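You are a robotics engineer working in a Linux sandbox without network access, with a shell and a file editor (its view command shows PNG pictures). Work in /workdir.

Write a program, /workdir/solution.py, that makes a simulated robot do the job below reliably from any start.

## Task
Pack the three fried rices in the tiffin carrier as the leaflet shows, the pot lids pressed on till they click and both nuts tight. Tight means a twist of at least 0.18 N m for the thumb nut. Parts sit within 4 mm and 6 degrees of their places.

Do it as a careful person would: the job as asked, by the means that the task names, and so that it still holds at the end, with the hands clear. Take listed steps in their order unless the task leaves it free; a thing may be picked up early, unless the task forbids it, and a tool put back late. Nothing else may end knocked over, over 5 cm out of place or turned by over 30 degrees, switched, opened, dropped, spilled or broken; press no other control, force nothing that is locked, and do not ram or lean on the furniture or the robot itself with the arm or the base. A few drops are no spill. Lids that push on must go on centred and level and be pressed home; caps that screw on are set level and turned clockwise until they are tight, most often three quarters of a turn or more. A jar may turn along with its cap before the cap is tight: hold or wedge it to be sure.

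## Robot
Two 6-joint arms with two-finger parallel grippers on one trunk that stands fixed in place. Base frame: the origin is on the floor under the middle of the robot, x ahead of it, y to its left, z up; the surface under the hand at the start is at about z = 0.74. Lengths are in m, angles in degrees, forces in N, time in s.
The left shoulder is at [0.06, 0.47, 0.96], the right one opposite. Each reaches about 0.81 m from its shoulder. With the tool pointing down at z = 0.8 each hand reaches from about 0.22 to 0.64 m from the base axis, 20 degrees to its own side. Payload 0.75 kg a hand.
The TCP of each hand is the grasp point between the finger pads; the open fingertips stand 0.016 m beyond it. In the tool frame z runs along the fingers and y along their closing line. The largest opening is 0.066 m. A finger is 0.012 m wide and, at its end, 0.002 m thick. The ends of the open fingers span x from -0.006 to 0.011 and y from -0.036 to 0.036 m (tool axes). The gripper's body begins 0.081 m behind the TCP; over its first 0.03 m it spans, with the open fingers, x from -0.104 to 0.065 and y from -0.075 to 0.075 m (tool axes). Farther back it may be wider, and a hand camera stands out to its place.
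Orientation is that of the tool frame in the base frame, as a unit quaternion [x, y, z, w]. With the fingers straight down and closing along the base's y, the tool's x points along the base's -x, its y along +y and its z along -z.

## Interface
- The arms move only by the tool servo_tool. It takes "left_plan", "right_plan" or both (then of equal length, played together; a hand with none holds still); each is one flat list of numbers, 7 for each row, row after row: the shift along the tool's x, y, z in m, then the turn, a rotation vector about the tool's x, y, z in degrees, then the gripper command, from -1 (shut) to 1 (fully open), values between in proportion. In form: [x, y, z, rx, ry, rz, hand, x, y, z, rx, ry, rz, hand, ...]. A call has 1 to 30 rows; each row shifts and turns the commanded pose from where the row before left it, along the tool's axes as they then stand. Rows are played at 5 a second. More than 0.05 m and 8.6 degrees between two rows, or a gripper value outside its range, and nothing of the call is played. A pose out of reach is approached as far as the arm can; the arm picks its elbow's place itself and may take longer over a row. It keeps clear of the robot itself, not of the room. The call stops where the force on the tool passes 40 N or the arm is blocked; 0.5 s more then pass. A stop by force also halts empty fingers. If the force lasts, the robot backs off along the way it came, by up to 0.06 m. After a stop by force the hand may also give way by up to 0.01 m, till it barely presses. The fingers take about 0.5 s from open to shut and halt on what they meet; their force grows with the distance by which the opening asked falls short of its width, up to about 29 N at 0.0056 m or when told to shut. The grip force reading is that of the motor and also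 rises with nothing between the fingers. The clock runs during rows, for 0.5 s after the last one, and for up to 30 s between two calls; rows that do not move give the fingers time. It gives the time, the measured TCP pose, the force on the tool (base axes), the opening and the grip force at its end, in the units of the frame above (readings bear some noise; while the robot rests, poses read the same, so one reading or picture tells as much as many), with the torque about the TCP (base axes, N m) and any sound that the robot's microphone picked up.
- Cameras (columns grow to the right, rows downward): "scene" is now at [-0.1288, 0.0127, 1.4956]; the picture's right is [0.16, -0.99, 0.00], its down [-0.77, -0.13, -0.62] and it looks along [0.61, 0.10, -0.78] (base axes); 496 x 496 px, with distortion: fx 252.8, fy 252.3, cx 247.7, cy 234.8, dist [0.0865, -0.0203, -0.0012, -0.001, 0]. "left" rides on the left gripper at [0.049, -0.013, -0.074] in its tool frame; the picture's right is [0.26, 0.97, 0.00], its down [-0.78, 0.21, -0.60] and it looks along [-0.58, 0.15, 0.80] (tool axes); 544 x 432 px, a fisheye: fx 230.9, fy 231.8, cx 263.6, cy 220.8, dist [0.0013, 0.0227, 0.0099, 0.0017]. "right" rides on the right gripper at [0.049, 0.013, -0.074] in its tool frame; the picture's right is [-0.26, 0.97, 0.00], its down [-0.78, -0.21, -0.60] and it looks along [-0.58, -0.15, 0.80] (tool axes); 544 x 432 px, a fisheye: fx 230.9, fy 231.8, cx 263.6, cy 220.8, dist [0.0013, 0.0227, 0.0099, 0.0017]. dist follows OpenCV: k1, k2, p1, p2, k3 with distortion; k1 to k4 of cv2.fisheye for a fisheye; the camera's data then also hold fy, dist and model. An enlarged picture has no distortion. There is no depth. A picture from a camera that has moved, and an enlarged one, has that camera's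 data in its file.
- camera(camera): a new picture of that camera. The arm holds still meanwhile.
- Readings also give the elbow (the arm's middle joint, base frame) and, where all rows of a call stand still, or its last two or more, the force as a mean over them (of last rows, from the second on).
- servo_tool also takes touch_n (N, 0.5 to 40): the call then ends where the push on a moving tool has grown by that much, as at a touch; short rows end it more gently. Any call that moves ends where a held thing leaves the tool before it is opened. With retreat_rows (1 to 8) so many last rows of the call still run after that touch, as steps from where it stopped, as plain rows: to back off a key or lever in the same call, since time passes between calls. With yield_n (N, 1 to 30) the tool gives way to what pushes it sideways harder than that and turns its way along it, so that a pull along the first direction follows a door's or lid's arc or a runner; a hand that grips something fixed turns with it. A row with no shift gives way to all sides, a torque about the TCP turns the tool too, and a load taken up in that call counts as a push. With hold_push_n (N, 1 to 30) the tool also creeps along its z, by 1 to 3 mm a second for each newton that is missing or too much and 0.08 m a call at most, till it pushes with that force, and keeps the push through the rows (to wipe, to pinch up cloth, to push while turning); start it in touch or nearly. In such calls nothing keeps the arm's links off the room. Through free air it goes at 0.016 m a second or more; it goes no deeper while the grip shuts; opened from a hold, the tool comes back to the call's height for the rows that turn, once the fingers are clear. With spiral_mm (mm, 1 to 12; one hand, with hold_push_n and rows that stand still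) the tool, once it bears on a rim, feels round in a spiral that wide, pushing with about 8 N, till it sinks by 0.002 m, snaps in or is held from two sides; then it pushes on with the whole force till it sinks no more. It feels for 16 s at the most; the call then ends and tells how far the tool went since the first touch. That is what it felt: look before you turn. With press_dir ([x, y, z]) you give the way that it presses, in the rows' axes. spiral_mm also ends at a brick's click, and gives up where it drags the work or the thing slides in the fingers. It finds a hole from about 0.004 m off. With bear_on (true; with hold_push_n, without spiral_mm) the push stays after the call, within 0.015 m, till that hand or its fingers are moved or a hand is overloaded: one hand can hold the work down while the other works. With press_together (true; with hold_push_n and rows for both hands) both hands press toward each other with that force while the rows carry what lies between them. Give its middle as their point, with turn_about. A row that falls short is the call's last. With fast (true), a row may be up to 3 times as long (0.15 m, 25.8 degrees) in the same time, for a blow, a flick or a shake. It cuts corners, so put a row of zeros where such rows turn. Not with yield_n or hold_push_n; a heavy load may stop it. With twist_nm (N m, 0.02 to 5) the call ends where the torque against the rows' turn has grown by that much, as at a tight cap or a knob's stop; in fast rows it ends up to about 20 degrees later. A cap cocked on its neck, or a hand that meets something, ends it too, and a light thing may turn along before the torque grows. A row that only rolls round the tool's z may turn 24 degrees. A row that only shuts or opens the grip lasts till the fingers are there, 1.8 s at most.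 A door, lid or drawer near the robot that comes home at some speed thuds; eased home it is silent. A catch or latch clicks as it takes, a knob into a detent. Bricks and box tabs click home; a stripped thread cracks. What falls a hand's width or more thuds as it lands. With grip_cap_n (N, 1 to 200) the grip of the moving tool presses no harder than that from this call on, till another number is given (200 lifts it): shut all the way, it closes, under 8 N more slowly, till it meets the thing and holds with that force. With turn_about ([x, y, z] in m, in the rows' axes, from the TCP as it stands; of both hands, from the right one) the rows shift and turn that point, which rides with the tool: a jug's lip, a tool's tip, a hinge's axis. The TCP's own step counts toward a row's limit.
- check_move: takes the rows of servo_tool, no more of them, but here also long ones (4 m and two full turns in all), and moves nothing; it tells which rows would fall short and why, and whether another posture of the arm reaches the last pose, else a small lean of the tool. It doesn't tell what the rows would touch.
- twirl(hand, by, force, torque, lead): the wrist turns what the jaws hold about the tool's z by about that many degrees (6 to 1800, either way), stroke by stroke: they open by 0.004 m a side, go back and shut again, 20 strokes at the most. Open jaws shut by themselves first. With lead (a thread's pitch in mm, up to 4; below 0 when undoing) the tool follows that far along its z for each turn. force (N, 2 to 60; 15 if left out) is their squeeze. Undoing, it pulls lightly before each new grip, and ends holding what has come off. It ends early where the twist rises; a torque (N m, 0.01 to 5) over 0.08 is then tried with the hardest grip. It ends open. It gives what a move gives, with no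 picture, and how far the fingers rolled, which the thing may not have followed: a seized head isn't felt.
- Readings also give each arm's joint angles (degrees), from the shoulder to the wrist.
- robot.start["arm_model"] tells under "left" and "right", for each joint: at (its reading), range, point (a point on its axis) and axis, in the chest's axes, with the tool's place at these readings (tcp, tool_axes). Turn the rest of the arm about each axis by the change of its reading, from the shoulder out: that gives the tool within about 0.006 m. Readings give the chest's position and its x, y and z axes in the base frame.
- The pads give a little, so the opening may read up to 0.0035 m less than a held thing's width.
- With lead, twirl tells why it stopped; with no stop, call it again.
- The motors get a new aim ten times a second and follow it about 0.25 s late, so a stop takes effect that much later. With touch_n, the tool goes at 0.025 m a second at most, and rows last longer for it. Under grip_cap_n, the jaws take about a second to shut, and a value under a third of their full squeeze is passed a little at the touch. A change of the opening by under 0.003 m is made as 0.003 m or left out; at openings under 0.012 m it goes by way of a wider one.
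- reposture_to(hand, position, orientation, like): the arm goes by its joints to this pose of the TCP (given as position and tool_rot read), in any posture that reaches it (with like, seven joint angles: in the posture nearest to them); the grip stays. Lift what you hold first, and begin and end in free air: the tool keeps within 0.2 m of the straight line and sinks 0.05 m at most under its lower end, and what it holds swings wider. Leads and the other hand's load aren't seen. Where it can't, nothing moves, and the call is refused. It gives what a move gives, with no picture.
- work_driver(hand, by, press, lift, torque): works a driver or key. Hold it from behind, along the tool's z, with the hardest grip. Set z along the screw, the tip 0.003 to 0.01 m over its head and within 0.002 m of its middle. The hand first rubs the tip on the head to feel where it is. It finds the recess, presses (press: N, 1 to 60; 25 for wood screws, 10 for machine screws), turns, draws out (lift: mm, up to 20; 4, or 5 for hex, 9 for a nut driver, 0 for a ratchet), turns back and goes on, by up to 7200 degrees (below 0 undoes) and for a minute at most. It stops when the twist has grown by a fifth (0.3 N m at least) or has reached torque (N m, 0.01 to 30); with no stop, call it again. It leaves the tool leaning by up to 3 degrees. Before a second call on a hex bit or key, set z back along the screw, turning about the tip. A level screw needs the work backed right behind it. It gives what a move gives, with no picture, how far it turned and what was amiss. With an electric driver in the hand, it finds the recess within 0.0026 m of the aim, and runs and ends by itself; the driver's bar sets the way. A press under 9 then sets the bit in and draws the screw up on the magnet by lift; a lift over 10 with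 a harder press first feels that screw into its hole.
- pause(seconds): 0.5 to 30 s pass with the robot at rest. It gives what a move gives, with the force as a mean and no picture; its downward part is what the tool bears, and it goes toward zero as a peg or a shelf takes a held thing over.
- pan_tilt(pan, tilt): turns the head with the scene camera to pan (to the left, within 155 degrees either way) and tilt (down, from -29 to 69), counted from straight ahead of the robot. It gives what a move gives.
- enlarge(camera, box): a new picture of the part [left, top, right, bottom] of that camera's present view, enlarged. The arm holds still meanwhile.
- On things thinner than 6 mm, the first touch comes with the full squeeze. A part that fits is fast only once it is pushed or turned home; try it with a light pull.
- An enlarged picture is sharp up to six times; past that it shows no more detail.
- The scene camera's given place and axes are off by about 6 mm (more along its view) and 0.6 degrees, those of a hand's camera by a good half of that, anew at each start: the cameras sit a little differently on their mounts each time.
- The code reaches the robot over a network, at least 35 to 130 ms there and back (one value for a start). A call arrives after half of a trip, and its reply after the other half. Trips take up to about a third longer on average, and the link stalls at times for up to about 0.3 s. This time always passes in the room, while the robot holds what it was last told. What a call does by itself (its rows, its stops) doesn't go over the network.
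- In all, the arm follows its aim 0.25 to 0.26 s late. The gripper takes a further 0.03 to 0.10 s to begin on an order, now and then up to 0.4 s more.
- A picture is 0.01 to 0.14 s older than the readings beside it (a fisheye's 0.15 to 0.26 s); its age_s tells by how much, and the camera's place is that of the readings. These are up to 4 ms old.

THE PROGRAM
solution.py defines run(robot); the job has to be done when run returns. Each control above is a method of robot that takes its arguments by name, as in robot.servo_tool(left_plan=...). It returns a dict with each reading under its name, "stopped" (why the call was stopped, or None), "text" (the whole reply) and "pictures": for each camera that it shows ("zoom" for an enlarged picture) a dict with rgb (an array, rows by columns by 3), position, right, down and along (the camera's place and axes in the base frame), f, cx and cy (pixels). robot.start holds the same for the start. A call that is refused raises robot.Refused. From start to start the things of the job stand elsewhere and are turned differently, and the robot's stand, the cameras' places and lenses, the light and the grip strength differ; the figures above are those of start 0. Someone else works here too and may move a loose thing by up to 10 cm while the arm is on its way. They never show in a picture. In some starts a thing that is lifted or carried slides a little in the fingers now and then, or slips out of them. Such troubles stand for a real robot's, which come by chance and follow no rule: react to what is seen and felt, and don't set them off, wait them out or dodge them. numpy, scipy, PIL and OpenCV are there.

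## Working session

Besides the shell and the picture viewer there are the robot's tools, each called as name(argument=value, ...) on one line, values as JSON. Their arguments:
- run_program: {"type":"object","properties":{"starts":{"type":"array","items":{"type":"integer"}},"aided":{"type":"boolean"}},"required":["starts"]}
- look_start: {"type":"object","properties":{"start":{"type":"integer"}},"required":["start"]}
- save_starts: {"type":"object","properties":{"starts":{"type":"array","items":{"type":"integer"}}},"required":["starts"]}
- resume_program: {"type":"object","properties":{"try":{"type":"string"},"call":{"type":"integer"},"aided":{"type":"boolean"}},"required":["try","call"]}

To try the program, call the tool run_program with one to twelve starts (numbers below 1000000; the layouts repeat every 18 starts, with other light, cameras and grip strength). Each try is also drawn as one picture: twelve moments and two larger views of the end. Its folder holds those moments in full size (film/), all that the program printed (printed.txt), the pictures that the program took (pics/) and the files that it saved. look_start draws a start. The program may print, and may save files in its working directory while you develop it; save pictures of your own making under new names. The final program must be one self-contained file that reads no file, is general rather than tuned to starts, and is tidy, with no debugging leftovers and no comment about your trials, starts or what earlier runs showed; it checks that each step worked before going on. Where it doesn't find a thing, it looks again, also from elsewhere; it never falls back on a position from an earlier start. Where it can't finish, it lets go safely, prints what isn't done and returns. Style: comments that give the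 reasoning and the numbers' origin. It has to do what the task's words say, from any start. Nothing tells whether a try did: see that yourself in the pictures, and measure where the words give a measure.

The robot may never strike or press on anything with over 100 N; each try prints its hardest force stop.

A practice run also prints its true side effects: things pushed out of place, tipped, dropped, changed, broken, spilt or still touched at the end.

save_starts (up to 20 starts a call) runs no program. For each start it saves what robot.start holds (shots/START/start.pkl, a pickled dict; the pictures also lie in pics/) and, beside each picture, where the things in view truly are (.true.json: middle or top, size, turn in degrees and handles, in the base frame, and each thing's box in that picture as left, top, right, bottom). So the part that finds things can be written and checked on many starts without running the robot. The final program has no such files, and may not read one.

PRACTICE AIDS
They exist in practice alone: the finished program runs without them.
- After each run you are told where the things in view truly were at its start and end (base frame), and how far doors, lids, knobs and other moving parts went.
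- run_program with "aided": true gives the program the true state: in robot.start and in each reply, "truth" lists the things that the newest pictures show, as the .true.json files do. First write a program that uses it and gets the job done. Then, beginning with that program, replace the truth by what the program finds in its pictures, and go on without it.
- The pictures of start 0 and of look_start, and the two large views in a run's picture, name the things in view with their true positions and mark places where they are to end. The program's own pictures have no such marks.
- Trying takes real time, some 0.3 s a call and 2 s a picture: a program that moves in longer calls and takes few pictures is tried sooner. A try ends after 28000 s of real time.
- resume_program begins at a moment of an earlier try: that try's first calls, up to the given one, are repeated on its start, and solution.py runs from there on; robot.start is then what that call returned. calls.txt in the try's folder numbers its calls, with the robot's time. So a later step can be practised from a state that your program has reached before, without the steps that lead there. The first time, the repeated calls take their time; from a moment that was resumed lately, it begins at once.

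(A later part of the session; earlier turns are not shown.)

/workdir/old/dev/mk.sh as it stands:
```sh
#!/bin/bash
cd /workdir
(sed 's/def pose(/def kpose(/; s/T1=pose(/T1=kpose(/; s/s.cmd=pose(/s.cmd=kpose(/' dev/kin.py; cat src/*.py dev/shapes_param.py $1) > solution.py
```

```bash
cd /workdir; cat src/80_job.py; cat dev/h.py dev/x2.py dev/mk.sh
```

```text
# ---------------------------------------------------------------- the job
TIERS = {"red": 4, "yellow": 50, "green": 96}      # from the bottom up, with their heights in mm


def at(x, y, z):
    return pose(np.array([x, y, z]) * MM)


class Job(Handling):
    @property
    def frame(self):
        return self.carrier[0]

    def loose(self, kind=None, colour=None):
        return [t for t in self.things if t not in self.carrier and t is not self.board
                and kind in (None, t.kind) and colour in (None, t.colour)]

    # ---- bringing the frame within reach of both hands
    def in_the_way(self, goal):
        """What the frame would touch on its straight way to goal, and the ground that it covers."""
        swept = np.vstack([self.frame.cloud, apply(goal, self.frame.shape.cloud)])
        clearance = self.clearance([swept])
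        return [t for t in self.loose() if clearance(t.cloud).min() < (9 if t.kind == "lid" else 13) * MM], swept

    def nut_strain(self, T):
        """How hard it is for each hand to stand upright over the rod on its side."""
        return sum(self.awkward(arm, tool_at(apply(T, [0, side * ROD * MM, 0.18]), -side * np.pi / 2), 0.03)
                   for arm, side in zip(self.arms, (1, -1)))

    def bring_frame_near(self):
        frame = self.frame
        nearest = self.board.p[0] - 0.1       # there the frame still stands wholly on the board
        goals = [at(x, y, BOARD_TOP / MM) for x in range(390, 445, 10) for y in range(-20, 45, 10) if x * MM > nearest]
        goals.sort(key=lambda T: self.nut_strain(T) + 8 * norm(T[:2, 3] - [0.39, 0])
                   + sum(1.5 if t.kind == "lid" else 0.5 for t in self.in_the_way(T)[0]))
        for goal in goals[:10]:
            moves = self.plan_clearing(goal)
            if moves is not None:
                for move in moves:
                    self.set_aside(*move)
                return self.drag(goal)
        raise Trouble("no room for the frame within reach")

    def plan_clearing(self, goal):
        """The moves that make way for the frame and leave everything where a hand can
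        still get at it, or None. They are only thought through here."""
        things, swept = self.in_the_way(goal)
        swept = np.vstack([swept + 6 * MM * heading(a) for a in range(6)])
        real, moves = {t: t.T for t in self.things}, []
        try:
            for thing in sorted(self.loose(), key=lambda t: ["handle", "lid", t.kind].index(t.kind)):
                later = partial(self.pick_later, goal, thing)
                if thing in things or norm(thing.p - goal[:3, 3]) < 0.25 and thing.kind not in CUTLERY and not later(thing.T):
                    found = self.find_spot(thing, later, keep_free=[swept])
                    if not found:
                        return None
                    moves.append((thing, *found))
                    thing.T = found[1]
            return moves
        finally:
            for thing, T in real.items():
                thing.T = T

    def pick_later(self, goal, thing, start):
        """The Plan to lift a thing from start when the full carrier will stand at goal."""
        real = self.things
        self.things = [t for t in real if t is not self.frame] + [Thing("frame", goal)]
        self.things += [Thing("tier", goal @ at(0, 0, z)) for z in TIERS.values()]
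        plan, self.things = self.plan(thing, start, start, 0.03), real
        return plan

    def drag(self, goal):
        """Pinch the frame's ring and pull it over the board. The ring is taken where
        the pull passes through the frame's middle of weight, so that it does not swing round."""
        frame = self.frame
        way, weight = unit(goal[:3, 3] - frame.p), np.array([0.015, 0, 0])
        own = Room([Thing("frame", pose())])
        choices = [(cost + 4 * (1 - way @ frame.T[:3, :3] @ unit((apply(G, TIPS) - weight) * [1, 1, 0])) * 4, G)
                   for cost, G in grasps("frame")
                   if min(own.gap(BODY, raised(G, h)) for h in (0, 0.03)) > 9 * MM and own.gap(fingers(16), raised(G, 0.012)) > 6 * MM]
        plan = self.plan(frame, frame.T, goal, 0.03, choices)
        if not plan:
            raise Trouble("the frame cannot be reached")
        arm = plan.arm
        self.grab(arm, frame, plan.grasp)
        for _ in range(8):
            rest = twist_to(frame.T, goal)
            if norm(rest[:2]) < 4 * MM and abs(rest[5]) < rad(4):
                break
            before, share = arm.T, min(1, 0.045 / norm(rest[:2]))
            target = twisted(arm.T, rest * [share, share, 0, 0, 0, 0.7], frame.p)
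            target[2, 3] = (frame.T @ plan.grasp)[2, 3]
            arm.line(target, 0.006, free=False, force=2.5 * unit(rest[:3] * [1, 1, 0]))
            frame.T = shifted(frame.T, (apply(arm.T, TIPS) - apply(before, TIPS)) * [1, 1, 0])
            self.confirm(frame, self.look(arm, frame, loose=(6, 5)))
            if arm.width < 2:
                raise Trouble("the frame slipped out of the fingers")
        arm.aim = arm.fk(arm.q)
        arm.set_fingers(HOLDS["frame"].opening)
        arm.line(raised(arm.T, 0.03))
        self.look(arm, frame)
        if self.nut_strain(frame.T) == np.inf:
            raise Trouble("the frame is not within reach")

    # ---- fitting a part
    def fetch(self, thing, seat, approach, choices=None, arms=None):
        """Bring a thing over its seat (in the frame's axes), by way of the board if no single
        grasp will do. Returns the arm, and the seat turned as suits that arm."""
        def onward(start):
            return self.plan(thing, start, self.frame.T @ seat, approach, choices, arms)

        def within_reach(start):
            return self.plan(thing, start, start, 0, arms=arms)

        for _ in range(3):
            askew = tilt_of(thing.T) > rad(6) and thing.kind not in CUTLERY + ("tier",)
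            plan = None if askew else onward(thing.T)
            if plan or thing.kind in CUTLERY:
                break
            found = self.find_spot(thing, onward, arms) or self.find_spot(thing, within_reach)
            if not found:
                break
            self.set_aside(thing, *found)
        if not plan:
            raise Trouble(f"no way to bring the {thing} to its place")
        self.take(plan.arm, thing, plan.grasp)
        seat = seat @ plan.turn
        self.travel(plan.arm, raised(self.frame.T @ seat, approach) @ inv(plan.arm.grip))
        return plan.arm, seat

    def insert(self, arm, seat, gates, points=((0, 0, 0),), base=None, **seeing):
        """Lower what the hand holds toward its seat in base, past gates: the heights (mm) over
        the seat at which its points could catch on something. Each pass is checked in a picture."""
        thing, base, points = arm.held, base or self.frame, np.array(points) * MM
        tried = []

        def tool(height, aside=np.zeros(3)):
            return shifted(base.T @ seat, UP * height * MM + aside) @ inv(arm.grip)

        def height():
            return (apply(inv(base.T @ seat) @ thing.T, points) - points)[:, 2].max() / MM

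        for _ in range(16):
            self.look(arm, base, loose=(2, 1.5), **seeing)
            ahead = [g for g in gates if height() > g - 2.5]
            if not ahead:
                return
            gate, held_points = max(ahead), apply(arm.grip, points)
            if tried.count(gate) == 5:
                break
            if height() < gate + 2.5:
                arm.aim = arm.fk(arm.q)
                arm.line(raised(arm.T, 9 * MM), 0.005)
                continue
            far = arm.miss(tool(gate + 7), held_points) > 4 * MM
            arm.settle(tool(gate + 7), 0.9 * MM, held_points)
            if far:
                continue
            tried.append(gate)
            depth = min(7, gate + 2)
            arm.line(tool(gate - depth), 0.004, free=False)
            if height() > gate - 3 and thing.kind != "tier":
                # It rests on the rim. Bearing lightly, it is led round till it finds the hole.
                turns = np.linspace(0, 4 * np.pi, 17)[1:]
                spiral = [tool(gate - depth, (0.8 + 0.14 * a) * MM * heading(a)) for a in turns]
                arm.follow(spiral + [tool(gate - depth)], free=False)
        raise Trouble(f"the {thing} does not go in")

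    def lower(self, arm, seat, base=None, beyond=4 * MM):
        """Go the rest of the way, till the seat bears the thing."""
        base = base or self.frame
        goal = base.T @ seat @ inv(arm.grip)
        if arm.T[2, 3] > goal[2, 3] + 0.02:
            arm.line(raised(goal, 0.01), 0.01, free=False)
        arm.line(raised(goal, -beyond), 0.005, free=False)

    def check_seated(self, arm, thing, seat, base=None, **seeing):
        """Measure a part that was let go: it must be well within the 4 mm and 6 degrees allowed."""
        base, thing.level = base or self.frame, False
        self.confirm(thing, self.look(arm, thing, loose=(2, 2), **seeing))
        off = inv(base.T @ seat) @ thing.T
        if norm(off[:3, 3]) > 3.5 * MM or tilt_of(off) > rad(5):
            raise Trouble(f"the {thing} does not sit in its place")
        thing.T, thing.level = base.T @ seat, True
        if thing.kind == "pot":     # it has some play in its well
            thing.T = thing.T @ pose(off[:3, 3] * [1, 1, 0])

    def pack(self, thing, z, gates, points=((0, 0, 0),), approach=None):
        arm, seat = self.fetch(thing, at(0, 0, z), (approach or gates[0] + 14) * MM)
        self.insert(arm, seat, gates, points)
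        self.lower(arm, seat)
        self.let_go(arm)
        self.check_seated(arm, thing, seat)
        self.carrier.append(thing)

    def pack_tier(self, colour, z):
        # Its lugs, 40 mm up, have to pass the rods' tips and then their shoulders.
        self.pack(self.loose("tier", colour)[0], z, [188 - 40 - z, 171 - 40 - z], [(0, k * ROD, 40) for k in BOTH])

    def pack_pot(self, colour, z):
        self.pack(self.loose("pot", colour)[0], z + 6, [22], approach=50)

    def pack_lid(self):
        self.pack(self.loose("lid")[0], 140.5, [5.5], approach=20)

    def pack_handle(self):
        self.pack(self.loose("handle")[0], 171, [17], [(0, k * ROD, 0) for k in BOTH])

    def pack_cap(self):
        pot = self.carrier[-1]
        seat = inv(self.frame.T) @ pot.T @ at(0, 0, 28.2)
        cap = min(self.loose("cap"), key=lambda t: norm(t.p[:2] - pot.p[:2]) + 0.1 * tilt_of(t.T))
        arm, seat = self.fetch(cap, seat, 24 * MM)
        self.insert(arm, seat, [6.5])
        self.lower(arm, seat, beyond=0)
        snaps, R = arm.snaps, arm.T[:3, :3]
        self.let_go(arm)
        arm.set_fingers(0)
        self.check_seated(arm, cap, raised(seat, MM))
        # The shut fingertips press on its middle, harder each time, till it is heard to snap.
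        top = apply(cap.T, [0, 0, cap.shape.high[2] + 4.5 * MM * norm(R[:2, 2])])
        press = pose(top - R @ TIPS, R)
        arm.settle(raised(press, 6 * MM), 1.2 * MM)
        for force in (6, 12, 18, 24):
            if arm.snaps > snaps or arm.line(raised(press, -4 * MM), 0.004, free=False, force=-force * UP):
                break
        arm.line(raised(press, 0.025))
        self.check_seated(arm, cap, seat)
        if arm.snaps == snaps:
            raise Trouble("the pot lid did not click")
        self.carrier.append(cap)

    def watch(self, arm, point):
        """Bring the camera of this arm to where it sees a point from close by, from its own side."""
        room, options = self.room(beside=self.other(arm)), []
        for bearing, distance, azimuth, lean in product(rad([60, 80, 100]), (0.14, 0.18, 0.23), rad(np.arange(-150, 0, 15)), rad([35, 45, 55])):
            eye = point + distance * unit(heading(bearing) + 0.9 * UP)
            R = tool_at(eye, azimuth, lean)[:3, :3]
            T = pose(eye - R @ arm.mount[:3, 3], R)
            sight = apply(inv(T), point)
            off_axis = np.arccos(unit(sight - arm.mount[:3, 3]) @ arm.mount[:3, 2])
            if off_axis < rad(38) and not fingers(66).hides(np.array([sight]), arm.mount[:3, 3], -6 * MM)[0]:
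                options.append((self.awkward(arm, T, 0.03, 66, room) + 10 * distance + abs(bearing - np.pi / 2), T))
        for cost, T in sorted(options, key=lambda o: o[0])[:12]:
            if cost < np.inf and self.route(arm, T, 66):
                return self.travel(arm, T, 66)
        raise Trouble("no place from which to watch the holder")

    def stow(self, kind, y):
        seat, gate, options = at(82, y, 4), 66, []
        for short, thing in product((0, 25), self.loose(kind)):
            plan = self.plan(thing, thing.T, self.frame.T @ raised(seat, short * MM), (gate + 18 - short) * MM)
            options.append((plan.cost + short / 25 if plan else np.inf, short, thing))
        _, short, thing = min(options, key=lambda o: o[0])
        arm, stop = self.fetch(thing, raised(seat, short * MM), (gate + 18 - short) * MM)
        seat, hole, helper = raised(stop, -short * MM), apply(self.frame.T, [0.082, y * MM, 0.07]), self.other(arm)
        self.watch(helper, hole)
        self.insert(arm, seat, [gate], close=[(hole + UP * 0.01, 0.035)], helper=helper)
        self.lower(arm, stop, beyond=0)
        self.let_go(arm)
        thing.T = self.frame.T @ seat
        self.check_seated(arm, thing, seat, helper=helper)
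        self.carrier.append(thing)
# ======== dev harness
import pickle,time,traceback,base64,os,sys
from PIL import Image
np.set_printoptions(precision=1,suppress=True,linewidth=170)
KIND={'tier':'tier','pot':'pot','pot lid':'cap','carrier lid':'lid','carrier handle':'handle','thumb nut':'nut','chopstick':'stick','paddle':'paddle'}
def truth_world(c,truth):
    th=[]
    for t in truth:
        k=KIND.get(t['name']) or KIND.get(t['name'].split()[-1])
        if k:
            T=pose([*t['centre'][:2],.749 if t['tilt']<3 else t['foot_top_z'][0]],rot_z(rad(t['yaw']+90) if k in('tier','handle') else 0))
            th.append(Thing(k,T,colour=t['name'].split()[0] if k in('tier','pot') else None));th[-1].tilt=t['tilt'];th[-1].level=t['tilt']<3 and k not in CUTLERY
    lid=[t for t in th if t.kind=='lid'][0].p
    B=np.array([lid[0]+.1,lid[1]+.165,.749])
    for t in th:
        if t.tilt>3 and t.kind not in CUTLERY:
            d=t.p-B;out=unit([np.sign(d[0]),0,0] if abs(d[0])-.17>abs(d[1])-.41 else [0,np.sign(d[1]),0]);z=t.p[2];m=t.middle
            t.T=pose(t.p,rot(cross(UP,out)*rad(t.tilt))@t.T[:3,:3]);t.T[:2,3]+=(m-t.middle)[:2];t.T[2,3]+=z-t.cloud[:,2].min()
    c.things=th+[Thing('board',pose(B)),Thing('frame',pose(B+[.04,0,0]))];c.carrier=[c.things[-1]];c.set_walls(c.things[-2])
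LOG=[];NPIC=[0];T0=time.time();OUT=open('log.txt','w',buffering=1);ROBOT=[None];NOW=[0]
def say(*a): print(f'[{NOW[0]:.0f}]',*a,file=OUT)
def overlay(fit,name):
    ims=[]
    for v,o,uv,n,J in fit.linearise():
        im=cv2.resize((255*(v.rgb/255.)**.75).astype(np.uint8),None,fx=1.3,fy=1.3,interpolation=cv2.INTER_CUBIC)
        for u in ((uv+.5)*1.3).astype(int):
            if 0<=u[1]<im.shape[0] and 0<=u[0]<im.shape[1]: im[u[1],u[0]]=(0,255,255)
        ims.append(im)
    if ims:
        h=max(i.shape[0] for i in ims);Image.fromarray(np.hstack([np.pad(i,((0,h-i.shape[0]),(0,0),(0,0))) for i in ims])).save(name,quality=90)
def rel(A,B):
    D=inv(A)@B;return f"{D[:3,3]*1e3} {deg(rotvec(D[:3,:3]))}"
_look=Cell.look
def look(self,arm,*targets,**k):
    T1=arm.T;g1=arm.anchor;P=[t.T for t in targets];t0=time.process_time();fit=_look(self,arm,*targets,**k);NPIC[0]+=1
    overlay(fit,f'L{NPIC[0]:03d}.jpg');e=twist_to(T1,arm.T)
    s=f"L{NPIC[0]} {arm.name[0]} sc{fit.score:.2f} d{e[:3]*1e3}{deg(e[3:])}"
    for t,p in zip(targets,P): s+=f" | {t} {fit.support.get(t,0):.2f}/{fit.seen.get(t,0)} {(t.p-p[:3,3])*1e3} y{deg(wrap(yaw_of(t.T)-yaw_of(p))):.1f} t{deg(tilt_of(t.T)):.1f}"
    if arm.held: s+=f" | held {fit.support.get(arm.held,0):.2f}/{fit.seen.get(arm.held,0)} {rel(g1,arm.grip)}{'' if g1 is arm.anchor else ' SLID'} @{apply(inv(self.carrier[0].T),arm.held.p)*1e3} t{deg(tilt_of(arm.held.T)):.1f}"
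    say(s)
    LOG.append(('look',arm.name,arm.q,arm.T,arm.held and arm.held.kind,arm.errors,arm.mount,arm.width,[(t.kind,t.colour,t.T,t is arm.held,fit.support.get(t),fit.seen.get(t)) for t in self.things],NPIC[0]))
    return fit
Cell.look=look
_follow=Arm.follow
def follow(self,path,**k):
    r=_follow(self,path,**k);e=twist_to(path[-1],self.T)
    LOG.append(('move',self.name,self.q,e,len(path),k))
    say(f"   m {self.name[0]} n{len(path)} e{e[:3]*1e3}{deg(e[3:])} F{np.array(self.reply[self.name+'_contact_force'])} w{self.width:.1f}",'' if k.get('free',1) else 'touch',r or '')
    return r
Arm.follow=follow
_read=Arm.read
def read(self,reply):
    _read(self,reply);NOW[0]=reply['time']
    if reply.get('heard'): say('   SOUND',reply['heard'])
    if reply.get('stopped'): say('   STOPPED',reply['stopped'])
Arm.read=read
def traced(cls,*names):
    def wrapf(f,n):
        def g(self,*a,**k):
            say(n.upper(),*[x.name if isinstance(x,Arm) else (x[:3,3]*1e3 if isinstance(x,np.ndarray) and x.shape==(4,4) else x) for x in a if not callable(x)])
            if n=='grab': say('   q',deg(a[0].ik(a[1].T@a[2])).round(),'lean',deg(tilt_of(-a[2])).round())
            return f(self,*a,**k)
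        return g
    for n in names: setattr(cls,n,wrapf(getattr(cls,n),n))
traced(Job,'grab','set_aside','drag','fetch','insert','lower','let_go','check_seated','put_down','watch')
def scene_zoom(c,centre,r,name):
    v=View(c.robot.camera(camera='scene')['pictures']['scene']);z=c.close_up('scene',v,np.array(centre),r)
    if z is not None: Image.fromarray((255*(z.rgb/255.)**.7).astype(np.uint8)).save(name)
def run(robot):
    try: experiment(robot)
    except Exception: say(traceback.format_exc()[-900:]);print(traceback.format_exc()[-120:])
    pickle.dump(LOG,open('log.pkl','wb'));print('real',round(time.time()-T0))
def first_look(c,arm):
    s=np.sign(arm.shoulder[1]);B=c.board.p
    for p,az,ln in(((B[0]-.03,B[1]+s*.3,.98),-s*20,0),((B[0]-.05,s*.15,.97),-s*45,20)):
        c.travel(arm,tool_at(np.array(p),rad(az),rad(ln)));c.look(arm)
def tw(c,arm,t,seat,n,**k):
    r=c.robot.twirl(hand=arm.name,**k);arm.held=None;q0=arm.q;T1=arm.T;arm.read(r);arm.aim=arm.fk(arm.q);arm.opening=arm.width
    say('TWIRL',k,{x:r[x] for x in r if x in('fingers rolled','strokes','stopped')},r[arm.name+'_wrist_torque'],'w',arm.width,'q6',deg(q0[5]),deg(arm.q[5]),'moved',(arm.T[:3,3]-T1[:3,3])*1e3,r['text'][-200:])
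    t.level=False;c.look(arm,c.frame,t,close=[(t.middle,.03)]);say('  nut',rel(c.frame.T@seat,t.T),[(x['centre'],x['yaw'],x['tilt']) for x in c.robot.camera(camera='scene')['truth'] if 'nut' in x['name']]);scene_zoom(c,t.p,.05,f'nut{n}.png')
def nut_test(c,mode):
    R=c.arms[1];t=c.loose('nut')[0]
    arm,seat=c.fetch(t,at(0,-76,175),.032,[(0,G) for _,G in grasps('nut',[0])],[R])
    tool=lambda h,a=np.zeros(3):shifted(c.frame.T@seat,UP*h*MM+a)@inv(arm.grip)
    for k in range(2):
        c.look(arm,c.frame,close=[(t.p-UP*.004,.035)],loose=(2,1.5));arm.settle(tool(21),.8*MM,[arm.grip[:3,3]])
    c.look(arm,c.frame,close=[(t.p-UP*.004,.035)],loose=(2,1.5))
    arm.line(tool(7),.004,free=False);c.look(arm,c.frame,close=[(t.p,.035)],loose=(2,1.5));scene_zoom(c,t.p,.05,'nutA.png')
    if mode==0:
        arm.follow([tool(7,(.8+.14*a)*MM*heading(a)) for a in np.linspace(0,4*np.pi,17)[1:]]+[tool(7)],free=False);c.look(arm,c.frame,close=[(t.p,.035)],loose=(2,1.5))
        T=tool(8);arm.follow([twisted(T,np.r_[0,0,0,0,0,-rad(a)],t.p) for a in range(8,121,8)],free=False);c.look(arm,c.frame,close=[(t.p,.035)],loose=(2,1.5));scene_zoom(c,t.p,.05,'nutB.png')
    for k,by in enumerate((90,360,1800,1800,720)):
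        tw(c,arm,t,seat,k,by=by,lead=1,torque=.25)
def ring_test(c):
    arm=c.arms[0];rng=np.random.default_rng(0);T=tool_at(np.array([.40,.2,.93]),rad(-40),rad(12));c.travel(arm,T);arm.line(raised(T,.02));arm.line(T);q0=arm.ik(arm.aim)
    S=rad([.35,1.3,.6,.35,.45,.5]);D=FRICTION
    for kind in('lead','ring','ring2','one'):
        E=[]
        for i in range(14):
            q=q0+rng.standard_normal(6)*rad(.5);w=np.sign(q-arm.q)
            aims={'lead':[q+w*D]*2+[q],'ring':[q+S*a for a in(1.6,-1.45,1.3,-1.15,1,-.85,.7,-.5,.3,0)],'ring2':[q+S*a for a in(1.3,1.3,-1.1,-1.1,.9,.9,-.7,-.7,.5,.5,0)],
              'one':[q-D-rad(1.2),q-D-rad(1.2),q+D-rad(.8),q+D-rad(.4),q+D,q+D,q]}[kind]
            arm.send(aims);E.append(np.r_[deg(arm.q-q),(apply(arm.fk(arm.q),TIPS)-apply(arm.fk(q),TIPS))*1e3])
        say(kind,'mean',np.array2string(np.mean(E,0),precision=2),'sd',np.array2string(np.std(E,0),precision=2))
def experiment(robot):
    mode={226.3:0,246.3:1,191.0:2,227.6:3,231.4:4,221.3:5}[robot.start['pictures']['scene']['f']]
    c=Job(robot);truth_world(c,robot.start['truth']);L,R=c.arms
    for arm in c.arms: c.park(arm)
    c.robot.pan_tilt(pan=3,tilt=45)
    if mode==4: return ring_test(c)
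    first_look(c,L)
    if mode==5:
        for col,z in TIERS.items():
            c.pack_tier(col,z);c.pack_pot(col,z);c.pack_cap();break
        return
    c.drag(at(385,20,749));first_look(c,R)
    if mode==0: nut_test(c,0)
    if mode==1: c.pack_handle();nut_test(c,1)
    if mode==2: c.stow('stick',30);c.stow('stick',8)
    if mode==3: c.stow('paddle',-26)
#!/bin/bash
cd /workdir
cat src/*.py "$@" > solution.py
```

```bash
cd /workdir; for s in 21; do echo == $s; grep '^\[[0-9]*\] ' runs/009_start$s/log.txt | cut -c1-260 | awk '/FETCH nut/{f=1} f' | head -50; done; ls runs/009_start21 runs/009_start3
```

```text
== 21
[95] FETCH nut [  0. -76. 175.] 0.032 [(0, array([[-0., -1.,  0.,  0.],
[95] GRAB right nut [ 3.   1.7 22. ]
[95]    q [ 27.  14. 139.   0.  28.  -3.] lean 0.0
[101]    m r n23 e[-0.2  3.9  1.1][ 0.8 -0.2 -0.2] F[1.5 0.1 0.2] w41.9  
[101] L16 r sc0.69 d[-0.1  0.3 -1. ][ 0.2 -0.3  0. ] | nut 0.49/317 [-1.9 -0.6  2. ] y0.1 t0.1
[103]    m r n1 e[ 0.2  1.6 -1.7][0.3 0.1 0.7] F[ 1.5  0.8 -0.6] w41.9  
[103] L17 r sc0.69 d[-0.2 -0.1 -0.1][ 0.   0.  -0.1] | nut 0.50/320 [-0.2 -0.1 -0.3] y0.0 t0.2
[105]    m r n1 e[ 0.2  0.9 -0.9][-0.  -0.1 -0.2] F[ 0.   0.1 -2.3] w41.9  
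[107]    m r n2 e[1.7 1.3 0.6][ 0.3 -0.4 -0. ] F[ 0.4 -0.2 -0.4] w41.9  
[108]    m r n1 e[ 1.1  0.  -0.8][ 0.1 -0.1 -0.1] F[0.6 0.8 0.9] w41.9  
[112]    m r n4 e[-0.1  0.1 -0.4][0.1 0.  0. ] F[ 0.9  0.4 -1.6] w25.7  
[112] L18 r sc0.81 d[-0.3  0.   0.2][-0.1  0.   0. ] | held 0.67/74 [ 0.9  0.8 -1.6] [ 1.4 -1.9 -0.1] @[ -90.9 -368.9   28.1] t2.1
[117]    m r n17 e[ 1.   0.1 -6.5][-1.1  0.1 -0.2] F[ -8.3 -11.3  -4.4] w25.7  
[117] L19 r sc0.71 d[0.8 0.4 0. ][0.1 0.3 0.1] | frame 0.70/588 [ 0.   0.7 -0.3] y-0.2 t0.1 | held 0.51/292 [-0.1  0.  -0.6] [-2.5  1.1  0. ] @[  1.6 -77.4 202. ] t6.1
[120]    m r n2 e[ 0.1 -0.4 -9.9][-0.9  0.5  0. ] F[6.9 8.9 0.8] w25.7  
[121]    m r n1 e[-0.1  0.7  1.4][ 0.1 -0.4 -0.1] F[ 4.1  4.7 -0.2] w25.7  
[121] L20 r sc0.69 d[ 0.3 -0.2  0.2][-0.1  0.   0.1] | frame 0.68/640 [ 0.4 -0.2  0.4] y0.1 t0.1 | held 0.53/291 [-0.1  0.  -0.5] [-2.4  1.3 -0. ] @[  0.1 -75.3 197.3] t0.1
[121] L21 r sc0.70 d[-0.5  0.1  0.2][-0.1 -0.   0. ] | frame 0.69/647 [-0.3  0.   0.2] y-0.1 t0.1 | held 0.51/290 [-0.1  0.  -0.6] [-2.5  1.2 -0.1] @[ -0.2 -75.2 197.3] t0.2
[125]    m r n4 e[-0.7  0.3  7.4][ 0.5 -0.4 -0.1] F[1.2 1.8 3.9] w25.7 touch 
[125] L22 r sc0.71 d[-0.   0.1 -0. ][-0.  -0.  -0.1] | frame 0.71/685 [-0.1  0.1 -0.3] y0.0 t0.1 | held 0.51/292 [-0.1  0.  -0.6] [-2.5  1.5 -0. ] @[ -0.4 -75.3 189.7] t0.4
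[134] TWIRL {'by': 90, 'lead': 1, 'torque': 0.25} {'stopped': None, 'fingers rolled': 90.0, 'strokes': 2} [-0.02, 0.07, 0.02] w 41.099999999999994 q6 -12.345865642939554 77.20610640782053 moved [ 1.4 -1.5 -0.7] ght_elbow: [0.201, -0.2981, 1.1699]
[134] L23 r sc0.62 d[-0.6  0.1  0.2][ 0.2  0.  -0. ] | frame 0.69/323 [-0.5  0.7  0.4] y0.2 t0.1 | nut 0.18/330 [-2.7 11.6 -1.8] y-0.0 t1.7
[134]   nut [ 2.9 11.  12.2] [ 1.5 -1.1 -0.3] [([0.391, -0.042, 0.937], -20.0, 89)]
[160]    SOUND thud, thud, thud
[160]    STOPPED the grip shut on nothing
[160] TWIRL {'by': 360, 'lead': 1, 'torque': 0.25} {'stopped': 'the grip shut on nothing', 'fingers rolled': 82.0, 'strokes': 2} [0.0, -0.02, 0.02] w 0.4 q6 77.20610640782053 138.2178008238352 moved [ 1.7 -3.9 -6.5] 2, 0.0001, 0.9599]
[160] L24 r sc0.71 d[ 0.9 -0.7 -1.2][0.3 0.1 0.5] | frame 0.78/338 [ 1.6 -1.7 -0.4] y-1.8 t0.1 | nut 0.39/192 [-12.   -5.8   1.6] y-0.1 t15.7
[160]   nut [-9.1 12.3 14.1] [ 0.8 15.6  1.4] []
[164]    STOPPED the jaws are shut, and hold nothing
[164] TWIRL {'by': 1800, 'lead': 1, 'torque': 0.25} {'stopped': 'the jaws are shut, and hold nothing', 'fingers rolled': 0.0, 'strokes': 0} [0.05, 0.03, -0.01] w 0.4 q6 138.2178008238352 138.22603314489209 moved [-0.1  0.  -0.1] sition: [0.0002, 0.0001, 0.9599
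[164] L25 r sc0.77 d[-0.5 -0.3  1. ][-0.1  0.1 -0.3] | frame 0.77/265 [-0.2 -0.7  0.4] y-0.2 t0.3 | nut 0.59/174 [-0.2  0.2  5.2] y-0.0 t24.7
[164]   nut [-8.5 12.4 18.8] [ 1.6 24.6  1.7] []
[167]    STOPPED the jaws are shut, and hold nothing
[167] TWIRL {'by': 1800, 'lead': 1, 'torque': 0.25} {'stopped': 'the jaws are shut, and hold nothing', 'fingers rolled': 0.0, 'strokes': 0} [0.01, -0.01, -0.01] w 0.4 q6 138.22603314489209 138.22603314489209 moved [0. 0. 0.] sition: [0.0002, 0.0001, 0.9599]
[167] L26 r sc0.77 d[-0.3 -0.   0. ][-0.  -0.1 -0. ] | frame 0.76/270 [-0.1 -0.1  0.2] y-0.0 t0.3 | nut 0.61/173 [-1.  -0.3  0.6] y0.0 t28.7
[167]   nut [-9.3 12.5 19.2] [ 2.  28.6  1.7] []
[171]    STOPPED the jaws are shut, and hold nothing
[171] TWIRL {'by': 720, 'lead': 1, 'torque': 0.25} {'stopped': 'the jaws are shut, and hold nothing', 'fingers rolled': 0.0, 'strokes': 0} [0.02, -0.02, 0.0] w 0.4 q6 138.22603314489209 138.22603314489209 moved [0. 0. 0.] sition: [0.0002, 0.0001, 0.9599]
[171] L27 r sc0.78 d[-0.2 -0.   0. ][ 0. -0.  0.] | frame 0.77/267 [-0. -0.  0.] y0.0 t0.3 | nut 0.63/175 [-0.1 -0.1  1.1] y-0.0 t30.7
[171]   nut [-9.3 12.4 20.3] [ 1.8 30.7  1.7] []
runs/009_start21:
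L001.jpg
L002.jpg
L003.jpg
L004.jpg
L005.jpg
L006.jpg
L007.jpg
L008.jpg
L009.jpg
L010.jpg
L011.jpg
L012.jpg
L013.jpg
L014.jpg
L015.jpg
L016.jpg
L017.jpg
L018.jpg
L019.jpg
L020.jpg
L021.jpg
L022.jpg
L023.jpg
L024.jpg
L025.jpg
L026.jpg
L027.jpg
calls.txt
film
film.png
log.pkl
log.txt
nut0.png
nut1.png
nut2.png
nut3.png
nut4.png
nutA.png
pics
printed.txt
solution.py

runs/009_start3:
L001.jpg
L002.jpg
L003.jpg
L004.jpg
L005.jpg
L006.jpg
L007.jpg
L008.jpg
L009.jpg
L010.jpg
L011.jpg
L012.jpg
L013.jpg
L014.jpg
L015.jpg
L016.jpg
L017.jpg
L018.jpg
L019.jpg
L020.jpg
L021.jpg
L022.jpg
L023.jpg
L024.jpg
L025.jpg
L026.jpg
L027.jpg
L028.jpg
L029.jpg
calls.txt
film
film.png
log.pkl
log.txt
nut0.png
nut1.png
nut2.png
nut3.png
nut4.png
nutA.png
nutB.png
pics
printed.txt
solution.py
```

```bash
cd /workdir; for s in 3; do echo == $s; grep '^\[[0-9]*\] ' runs/009_start$s/log.txt | cut -c1-330 | awk '/FETCH nut/{f=1} f' | tail -28; done; cat runs/009_start3/calls.txt | tail -42 | cut -c1-200
```

```text
== 3
[92] L20 r sc0.73 d[ 0.2 -0.3 -0.2][-0.1  0.1  0.1] | frame 0.71/641 [ 0.2  0.4 -0.2] y0.0 t0.1 | held 0.48/289 [-1.   0.1  0.5] [ 0.2  3.3 -0. ] @[ -0.1 -76.6 196.3] t2.2
[92] L21 r sc0.73 d[-0.3 -0.3  0.3][-0.  0. -0.] | frame 0.71/642 [-0.1 -0.3  0. ] y-0.0 t0.1 | held 0.49/289 [-0.7  0.1  0.3] [-0.   1.9 -0. ] @[  0.1 -76.6 196.4] t2.1
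[96]    m r n4 e[ 0.6 -0.2  7.2][ 0.7 -0.9 -0.1] F[-0.6 -0.6  5.1] w25.8 touch 
[96] L22 r sc0.75 d[0.  0.7 0. ][ 0.  0. -0.] | frame 0.73/646 [0.  0.  0.2] y0.0 t0.1 | held 0.50/285 [-1.2 -0.1  0.1] [-0.1  5.9  0.1] @[  0.4 -75.5 188.8] t2.9
[102]    m r n17 e[-0.2  0.1  6.8][ 0.6 -0.9  0.2] F[-2.7 -2.5  2.3] w25.8 touch 
[102] L23 r sc0.73 d[ 0.1 -0.1  0.1][ 0. -0. -0.] | frame 0.71/717 [-0.1 -0.   0.2] y0.0 t0.1 | held 0.50/282 [-1.  -0.3 -0.3] [-1.4  6.1 -0. ] @[  0.7 -75.8 188.4] t1.3
[107]    m r n15 e[-0.5 -0.  -1.1][-0.1  0.1  0.2] F[ -9.5 -13.5  -4.2] w25.8 touch 
[107] L24 r sc0.72 d[0.  0.6 0. ][-0.3  0.1  0.2] | frame 0.75/425 [ 0.1 -0.  -0. ] y0.3 t0.2 | held 0.47/284 [-1.7  0.1  0.6] [ 0.6  7.6 -0.1] @[  0.4 -74.3 182.6] t2.0
[127]    STOPPED the grip shut on nothing
[127] TWIRL {'by': 90, 'lead': 1, 'torque': 0.25} {'stopped': 'the grip shut on nothing', 'fingers rolled': 30.0, 'strokes': 1} [-0.02, 0.14, 0.01] w 0.0 q6 123.54192690379881 93.37393646043577 moved [-0.3  1.3  8.2] 41]
[127] L25 r sc0.74 d[ 0.1 -0.6  0.1][ 0.3 -0.1 -0.1] | frame 0.72/422 [ 0.7 -1.2 -0. ] y0.4 t0.2 | nut 0.52/182 [ 0.2 -1.9  0.1] y-0.0 t0.4
[127]   nut [-0.2  1.2  7.7] [  -0.2   -0.2 -120.3] [([0.392, -0.058, 0.937], -171.0, 0)]
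[130]    STOPPED the jaws are shut, and hold nothing
[130] TWIRL {'by': 360, 'lead': 1, 'torque': 0.25} {'stopped': 'the jaws are shut, and hold nothing', 'fingers rolled': 0.0, 'strokes': 0} [0.01, 0.04, -0.01] w 0.0 q6 93.37393646043577 93.23385631618575 moved [0.1 0.1 0. ] position: [0.0001, 0.0002, 0.96]
[130] L26 r sc0.75 d[-0.1 -0.3  0. ][-0.1  0.1 -0.1] | frame 0.72/417 [-0.1  0.   0.2] y0.0 t0.1 | nut 0.52/181 [-0.  -0.2  0.2] y-0.0 t0.5
[130]   nut [-0.2  1.3  7.9] [  -0.2   -0.4 -120.3] [([0.392, -0.058, 0.937], -171.0, 0)]
[134]    STOPPED the jaws are shut, and hold nothing
[134] TWIRL {'by': 1800, 'lead': 1, 'torque': 0.25} {'stopped': 'the jaws are shut, and hold nothing', 'fingers rolled': 0.0, 'strokes': 0} [-0.03, 0.07, 0.03] w 0.0 q6 93.23385631618575 93.2594401106237 moved [-0.  -0.  -0.1] position: [0.0001, 0.0002, 0.96]
[134] L27 r sc0.75 d[-0.   0.   0.1][ 0.1  0.  -0. ] | frame 0.73/414 [-0.  -0.1 -0. ] y-0.0 t0.1 | nut 0.52/181 [-0.1  0.1  0.1] y-0.0 t0.3
[134]   nut [-0.3  1.6  8.1] [   0.    -0.2 -120.3] [([0.392, -0.058, 0.937], -171.0, 0)]
[137]    STOPPED the jaws are shut, and hold nothing
[137] TWIRL {'by': 1800, 'lead': 1, 'torque': 0.25} {'stopped': 'the jaws are shut, and hold nothing', 'fingers rolled': 0.0, 'strokes': 0} [0.0, 0.04, 0.01] w 0.0 q6 93.2594401106237 93.26385297557309 moved [-0.   0.1  0. ] position: [0.0001, 0.0002, 0.96]
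[137] L28 r sc0.74 d[ 0.  -0.1 -0. ][ 0. -0.  0.] | frame 0.73/415 [-0.   0.1  0. ] y-0.0 t0.1 | nut 0.50/181 [-0.1  0.3 -0.7] y-0.0 t3.3
[137]   nut [-0.4  1.9  7.4] [   1.     3.9 -120.3] [([0.392, -0.058, 0.937], -171.0, 0)]
[141]    STOPPED the jaws are shut, and hold nothing
[141] TWIRL {'by': 720, 'lead': 1, 'torque': 0.25} {'stopped': 'the jaws are shut, and hold nothing', 'fingers rolled': 0.0, 'strokes': 0} [-0.03, 0.03, -0.02] w 0.0 q6 93.26385297557309 93.25569809077516 moved [ 0.1  0.  -0.1] position: [0.0001, 0.0002, 0.96]
[141] L29 r sc0.74 d[ 0.  -0.   0.1][0. 0. 0.] | frame 0.72/415 [ 0.1 -0.  -0. ] y-0.0 t0.1 | nut 0.49/178 [0.2 0.  0.1] y0.0 t3.3
[141]   nut [-0.2  1.9  7.6] [   2.3    3.3 -120.2] [([0.392, -0.058, 0.937], -171.0, 0)]
59 96.0 s camera
60 96.1 s enlarge
61 97.0 s camera
62 97.1 s enlarge
63 102.0 s servo_tool
64 102.1 s camera
65 102.3 s enlarge
66 107.2 s servo_tool
67 107.3 s camera
68 107.5 s enlarge
69 108.3 s camera
70 108.4 s enlarge
71 126.6 s twirl
72 126.7 s camera
73 126.9 s enlarge
74 127.6 s camera
75 127.8 s camera
76 127.9 s enlarge
77 130.2 s twirl
78 130.3 s camera
79 130.5 s enlarge
80 131.1 s camera
81 131.2 s camera
82 131.4 s enlarge
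83 133.7 s twirl
84 133.8 s camera
85 134.0 s enlarge
86 134.6 s camera
87 134.7 s camera
88 134.9 s enlarge
89 137.2 s twirl
90 137.3 s camera
91 137.4 s enlarge
92 138.1 s camera
93 138.2 s camera
94 138.3 s enlarge
95 140.6 s twirl
96 140.8 s camera
97 140.9 s enlarge
98 141.5 s camera
99 141.7 s camera
100 141.8 s enlarge
```

```bash
cd /workdir; echo == 111; grep '^\[[0-9]*\] ' runs/009_start111/log.txt | cut -c1-230 | awk '/FETCH pot|FETCH red pot/{f=1} f' | tail -22; echo == 39;  grep '^\[[0-9]*\] ' runs/009_start39/log.txt | cut -c1-230 | tail -16; echo == 57;  grep '^\[[0-9]*\] ' runs/009_start57/log.txt | cut -c1-230 | tail -5
```

```text
== 111
[73]    m l n2 e[-0.8  0.1  0.5][-0.3 -0.1  0.3] F[-1.3  2.3 -1.6] w52.5  
[76]    m l n4 e[-0.   0.1  0.3][-0.4 -0.1 -0.1] F[ 1.5 -1.8 -0.3] w34.3  
[76] L12 l sc0.73 d[-0.8  0.6  0. ][0.1 0.  0. ] | held 0.75/112 [-0.3 -0.4  0.1] [-0.3  0.8 -0.2] @[-91.5 160.5  29.1] t0.9
[83]    m l n24 e[ 0.6  0.7 -3.5][ 0.3  0.1 -0. ] F[ 0.  -0.6 -0.1] w34.3  
[83] INSERT left [ 0.  0. 10.] [22] ((0, 0, 0),)
[83] L13 l sc0.78 d[1.2 0.1 0.4][0.1 0.1 0. ] | frame 0.84/297 [ 0.4  0.1 -0.4] y-0.3 t0.1 | held 0.80/113 [-0.4 -0.4  0.5] [-0.1  0.9 -0.2] @[ 1.4  1.2 57.7] t0.6
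[85]    m l n2 e[1.1 0.9 0.3][0.2 0.  0.2] F[-0.6  1.8 -0.5] w34.3  
[86]    m l n1 e[-0.4  2.4 -2.9][0.3 0.1 0.1] F[-3.3  6.2 -0.6] w34.3  
[88]    m l n1 e[ 1.3 -2.   2. ][-0.3  0.   0. ] F[ 1.  -2.3  0.5] w34.3  
[89]    m l n1 e[-0.4  0.4 -1.2][ 0.2 -0.1 -0.1] F[ 0.6 -0.4 -0.8] w34.3  
[89] L14 l sc0.81 d[ 0.1  0.2 -0.1][0.1 0.1 0. ] | frame 0.86/287 [ 0.2 -0.1 -0.1] y-0.0 t0.2 | held 0.81/115 [-0.4 -0.2  0.6] [ 0.3  0.8 -0.2] @[-0.2  0.9 37.9] t0.6
[91]    m l n1 e[-0.6  1.2 -1.9][ 0.4  0.1 -0.1] F[ 1.5 -3.3 -1.5] w34.3  
[92]    m l n1 e[-0.3  0.3 -1.5][-0.   0.   0.2] F[-1.8  1.9 -1.1] w34.3  
[94]    m l n4 e[ 0.2 -0.1  1.1][-0.2 -0.1 -0. ] F[ 3.3 -5.9 -0.1] w34.3 touch 
[94] L15 l sc0.80 d[-0.1  0.  -0.2][ 0.2  0.  -0. ] | frame 0.82/259 [ 0.1 -0.2  0. ] y0.0 t0.2 | held 0.86/114 [-0.4 -0.2  0.4] [ 0.3  0.8 -0.2] @[ 0.2  0.1 25.8] t0.2
[94] LOWER left [ 0.  0. 10.]
[96]    m l n4 e[0.4 1.  4.2][-0.  -0.2 -0.2] F[-2.2  3.4  3.6] w34.3 touch 
[96] LET_GO left
[99]    m l n2 e[-0.4  0.2 -7.4][ 0.4  0.4 -0. ] F[-1.5  2.6 -1.1] w45.2  
[99] CHECK_SEATED left red pot [ 0.  0. 10.]
[99] L16 l sc0.80 d[-0.1 -0.5  0.2][-0.1  0.  -0. ] | red pot 0.68/113 [0.3 3.2 3.8] y0.1 t6.3
[99] Traceback (most recent call last):
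== 39
[147] INSERT right [82.  8.  4.] [66]
[147] L22 r sc0.68 d[-0.6  0.6  0.9][ 0.4 -0.3  0.4] | frame 0.59/796 [-0.2 -0.2 -0.6] y-0.3 t0.3 | held 0.73/167 [ 3.7 -0.5  0.2] [-0.2 -1.6  0.1] @[82.4  5.9 86.6] t1.1
[149]    m r n1 e[-0.9  0.2 -0.8][-0.1  0.   0.2] F[-3.3 -3.5 -2.3] w5.6  
[151]    m r n1 e[ 0.4 -0.1 -1.6][-0.4  0.1 -0.1] F[-0.7 -1.4 -0.6] w5.6  
[152]    m r n1 e[ 0.3  0.9 -4.7][-0.1 -0.1  0. ] F[2.1 2.6 0.4] w5.6  
[154]    m r n1 e[ 0.3  0.3 -2. ][-0.3  0.1  0. ] F[-0.9 -2.8 -1.3] w5.6  
[156]    m r n3 e[-0.9  0.7 -1.3][-0.1  0.2  0.1] F[4.8 4.5 0.3] w5.6 touch 
[156] L23 r sc0.68 d[-1.8 -0.9 -1.4][-0.  -0.2 -0. ] | frame 0.59/870 [-0.3  0.7  0.9] y0.1 t0.3 | held 0.77/185 [ 6.  -0.8  0.6] [-0.4 -2.5 -0. ] @[81.3  7.7 59.9] t0.7
[156] LOWER right [82.  8.  4.]
[159]    m r n5 e[-0.3 -0.3  2.2][-0.   0.1  0.2] F[-0.6 -1.   0.3] w5.6 touch 
[161]    m r n3 e[-0.8  0.3  1.8][0.1 0.2 0.1] F[ 0.7  0.1 -1.3] w5.6 touch 
[161] LET_GO right
[164]    m r n5 e[ 0.2  0.  -2.1][-0.  -0.  -0.1] F[4.5 6.2 1.1] w15.6  
[164] CHECK_SEATED right stick [82.  8.  4.]
[164] L24 r sc0.71 d[0.5 0.6 0.1][-0.2  0.1 -0.1] | stick 0.85/80 [1.6 3.  1. ] y-0.0 t1.1
[164] Traceback (most recent call last):
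== 57
[61] GRAB right paddle [ -0.   -6.3 139.7]
[61]    q [   3.   32.   85.   38.   67. -103.] lean 35.0
[65]    m r n11 e[ 0.2  0.1 -0.5][0.4 0.3 0.2] F[ 1.3 -0.6  1.1] w23.8  
[65] L12 r sc0.65 d[-0.1 -2.2 -1.6][ 0.2 -0.1 -0.3] | paddle 0.28/23 [ 7.3 -1.4 -4.1] y10.2 t6.4
[65] ne 1562, in stow
```

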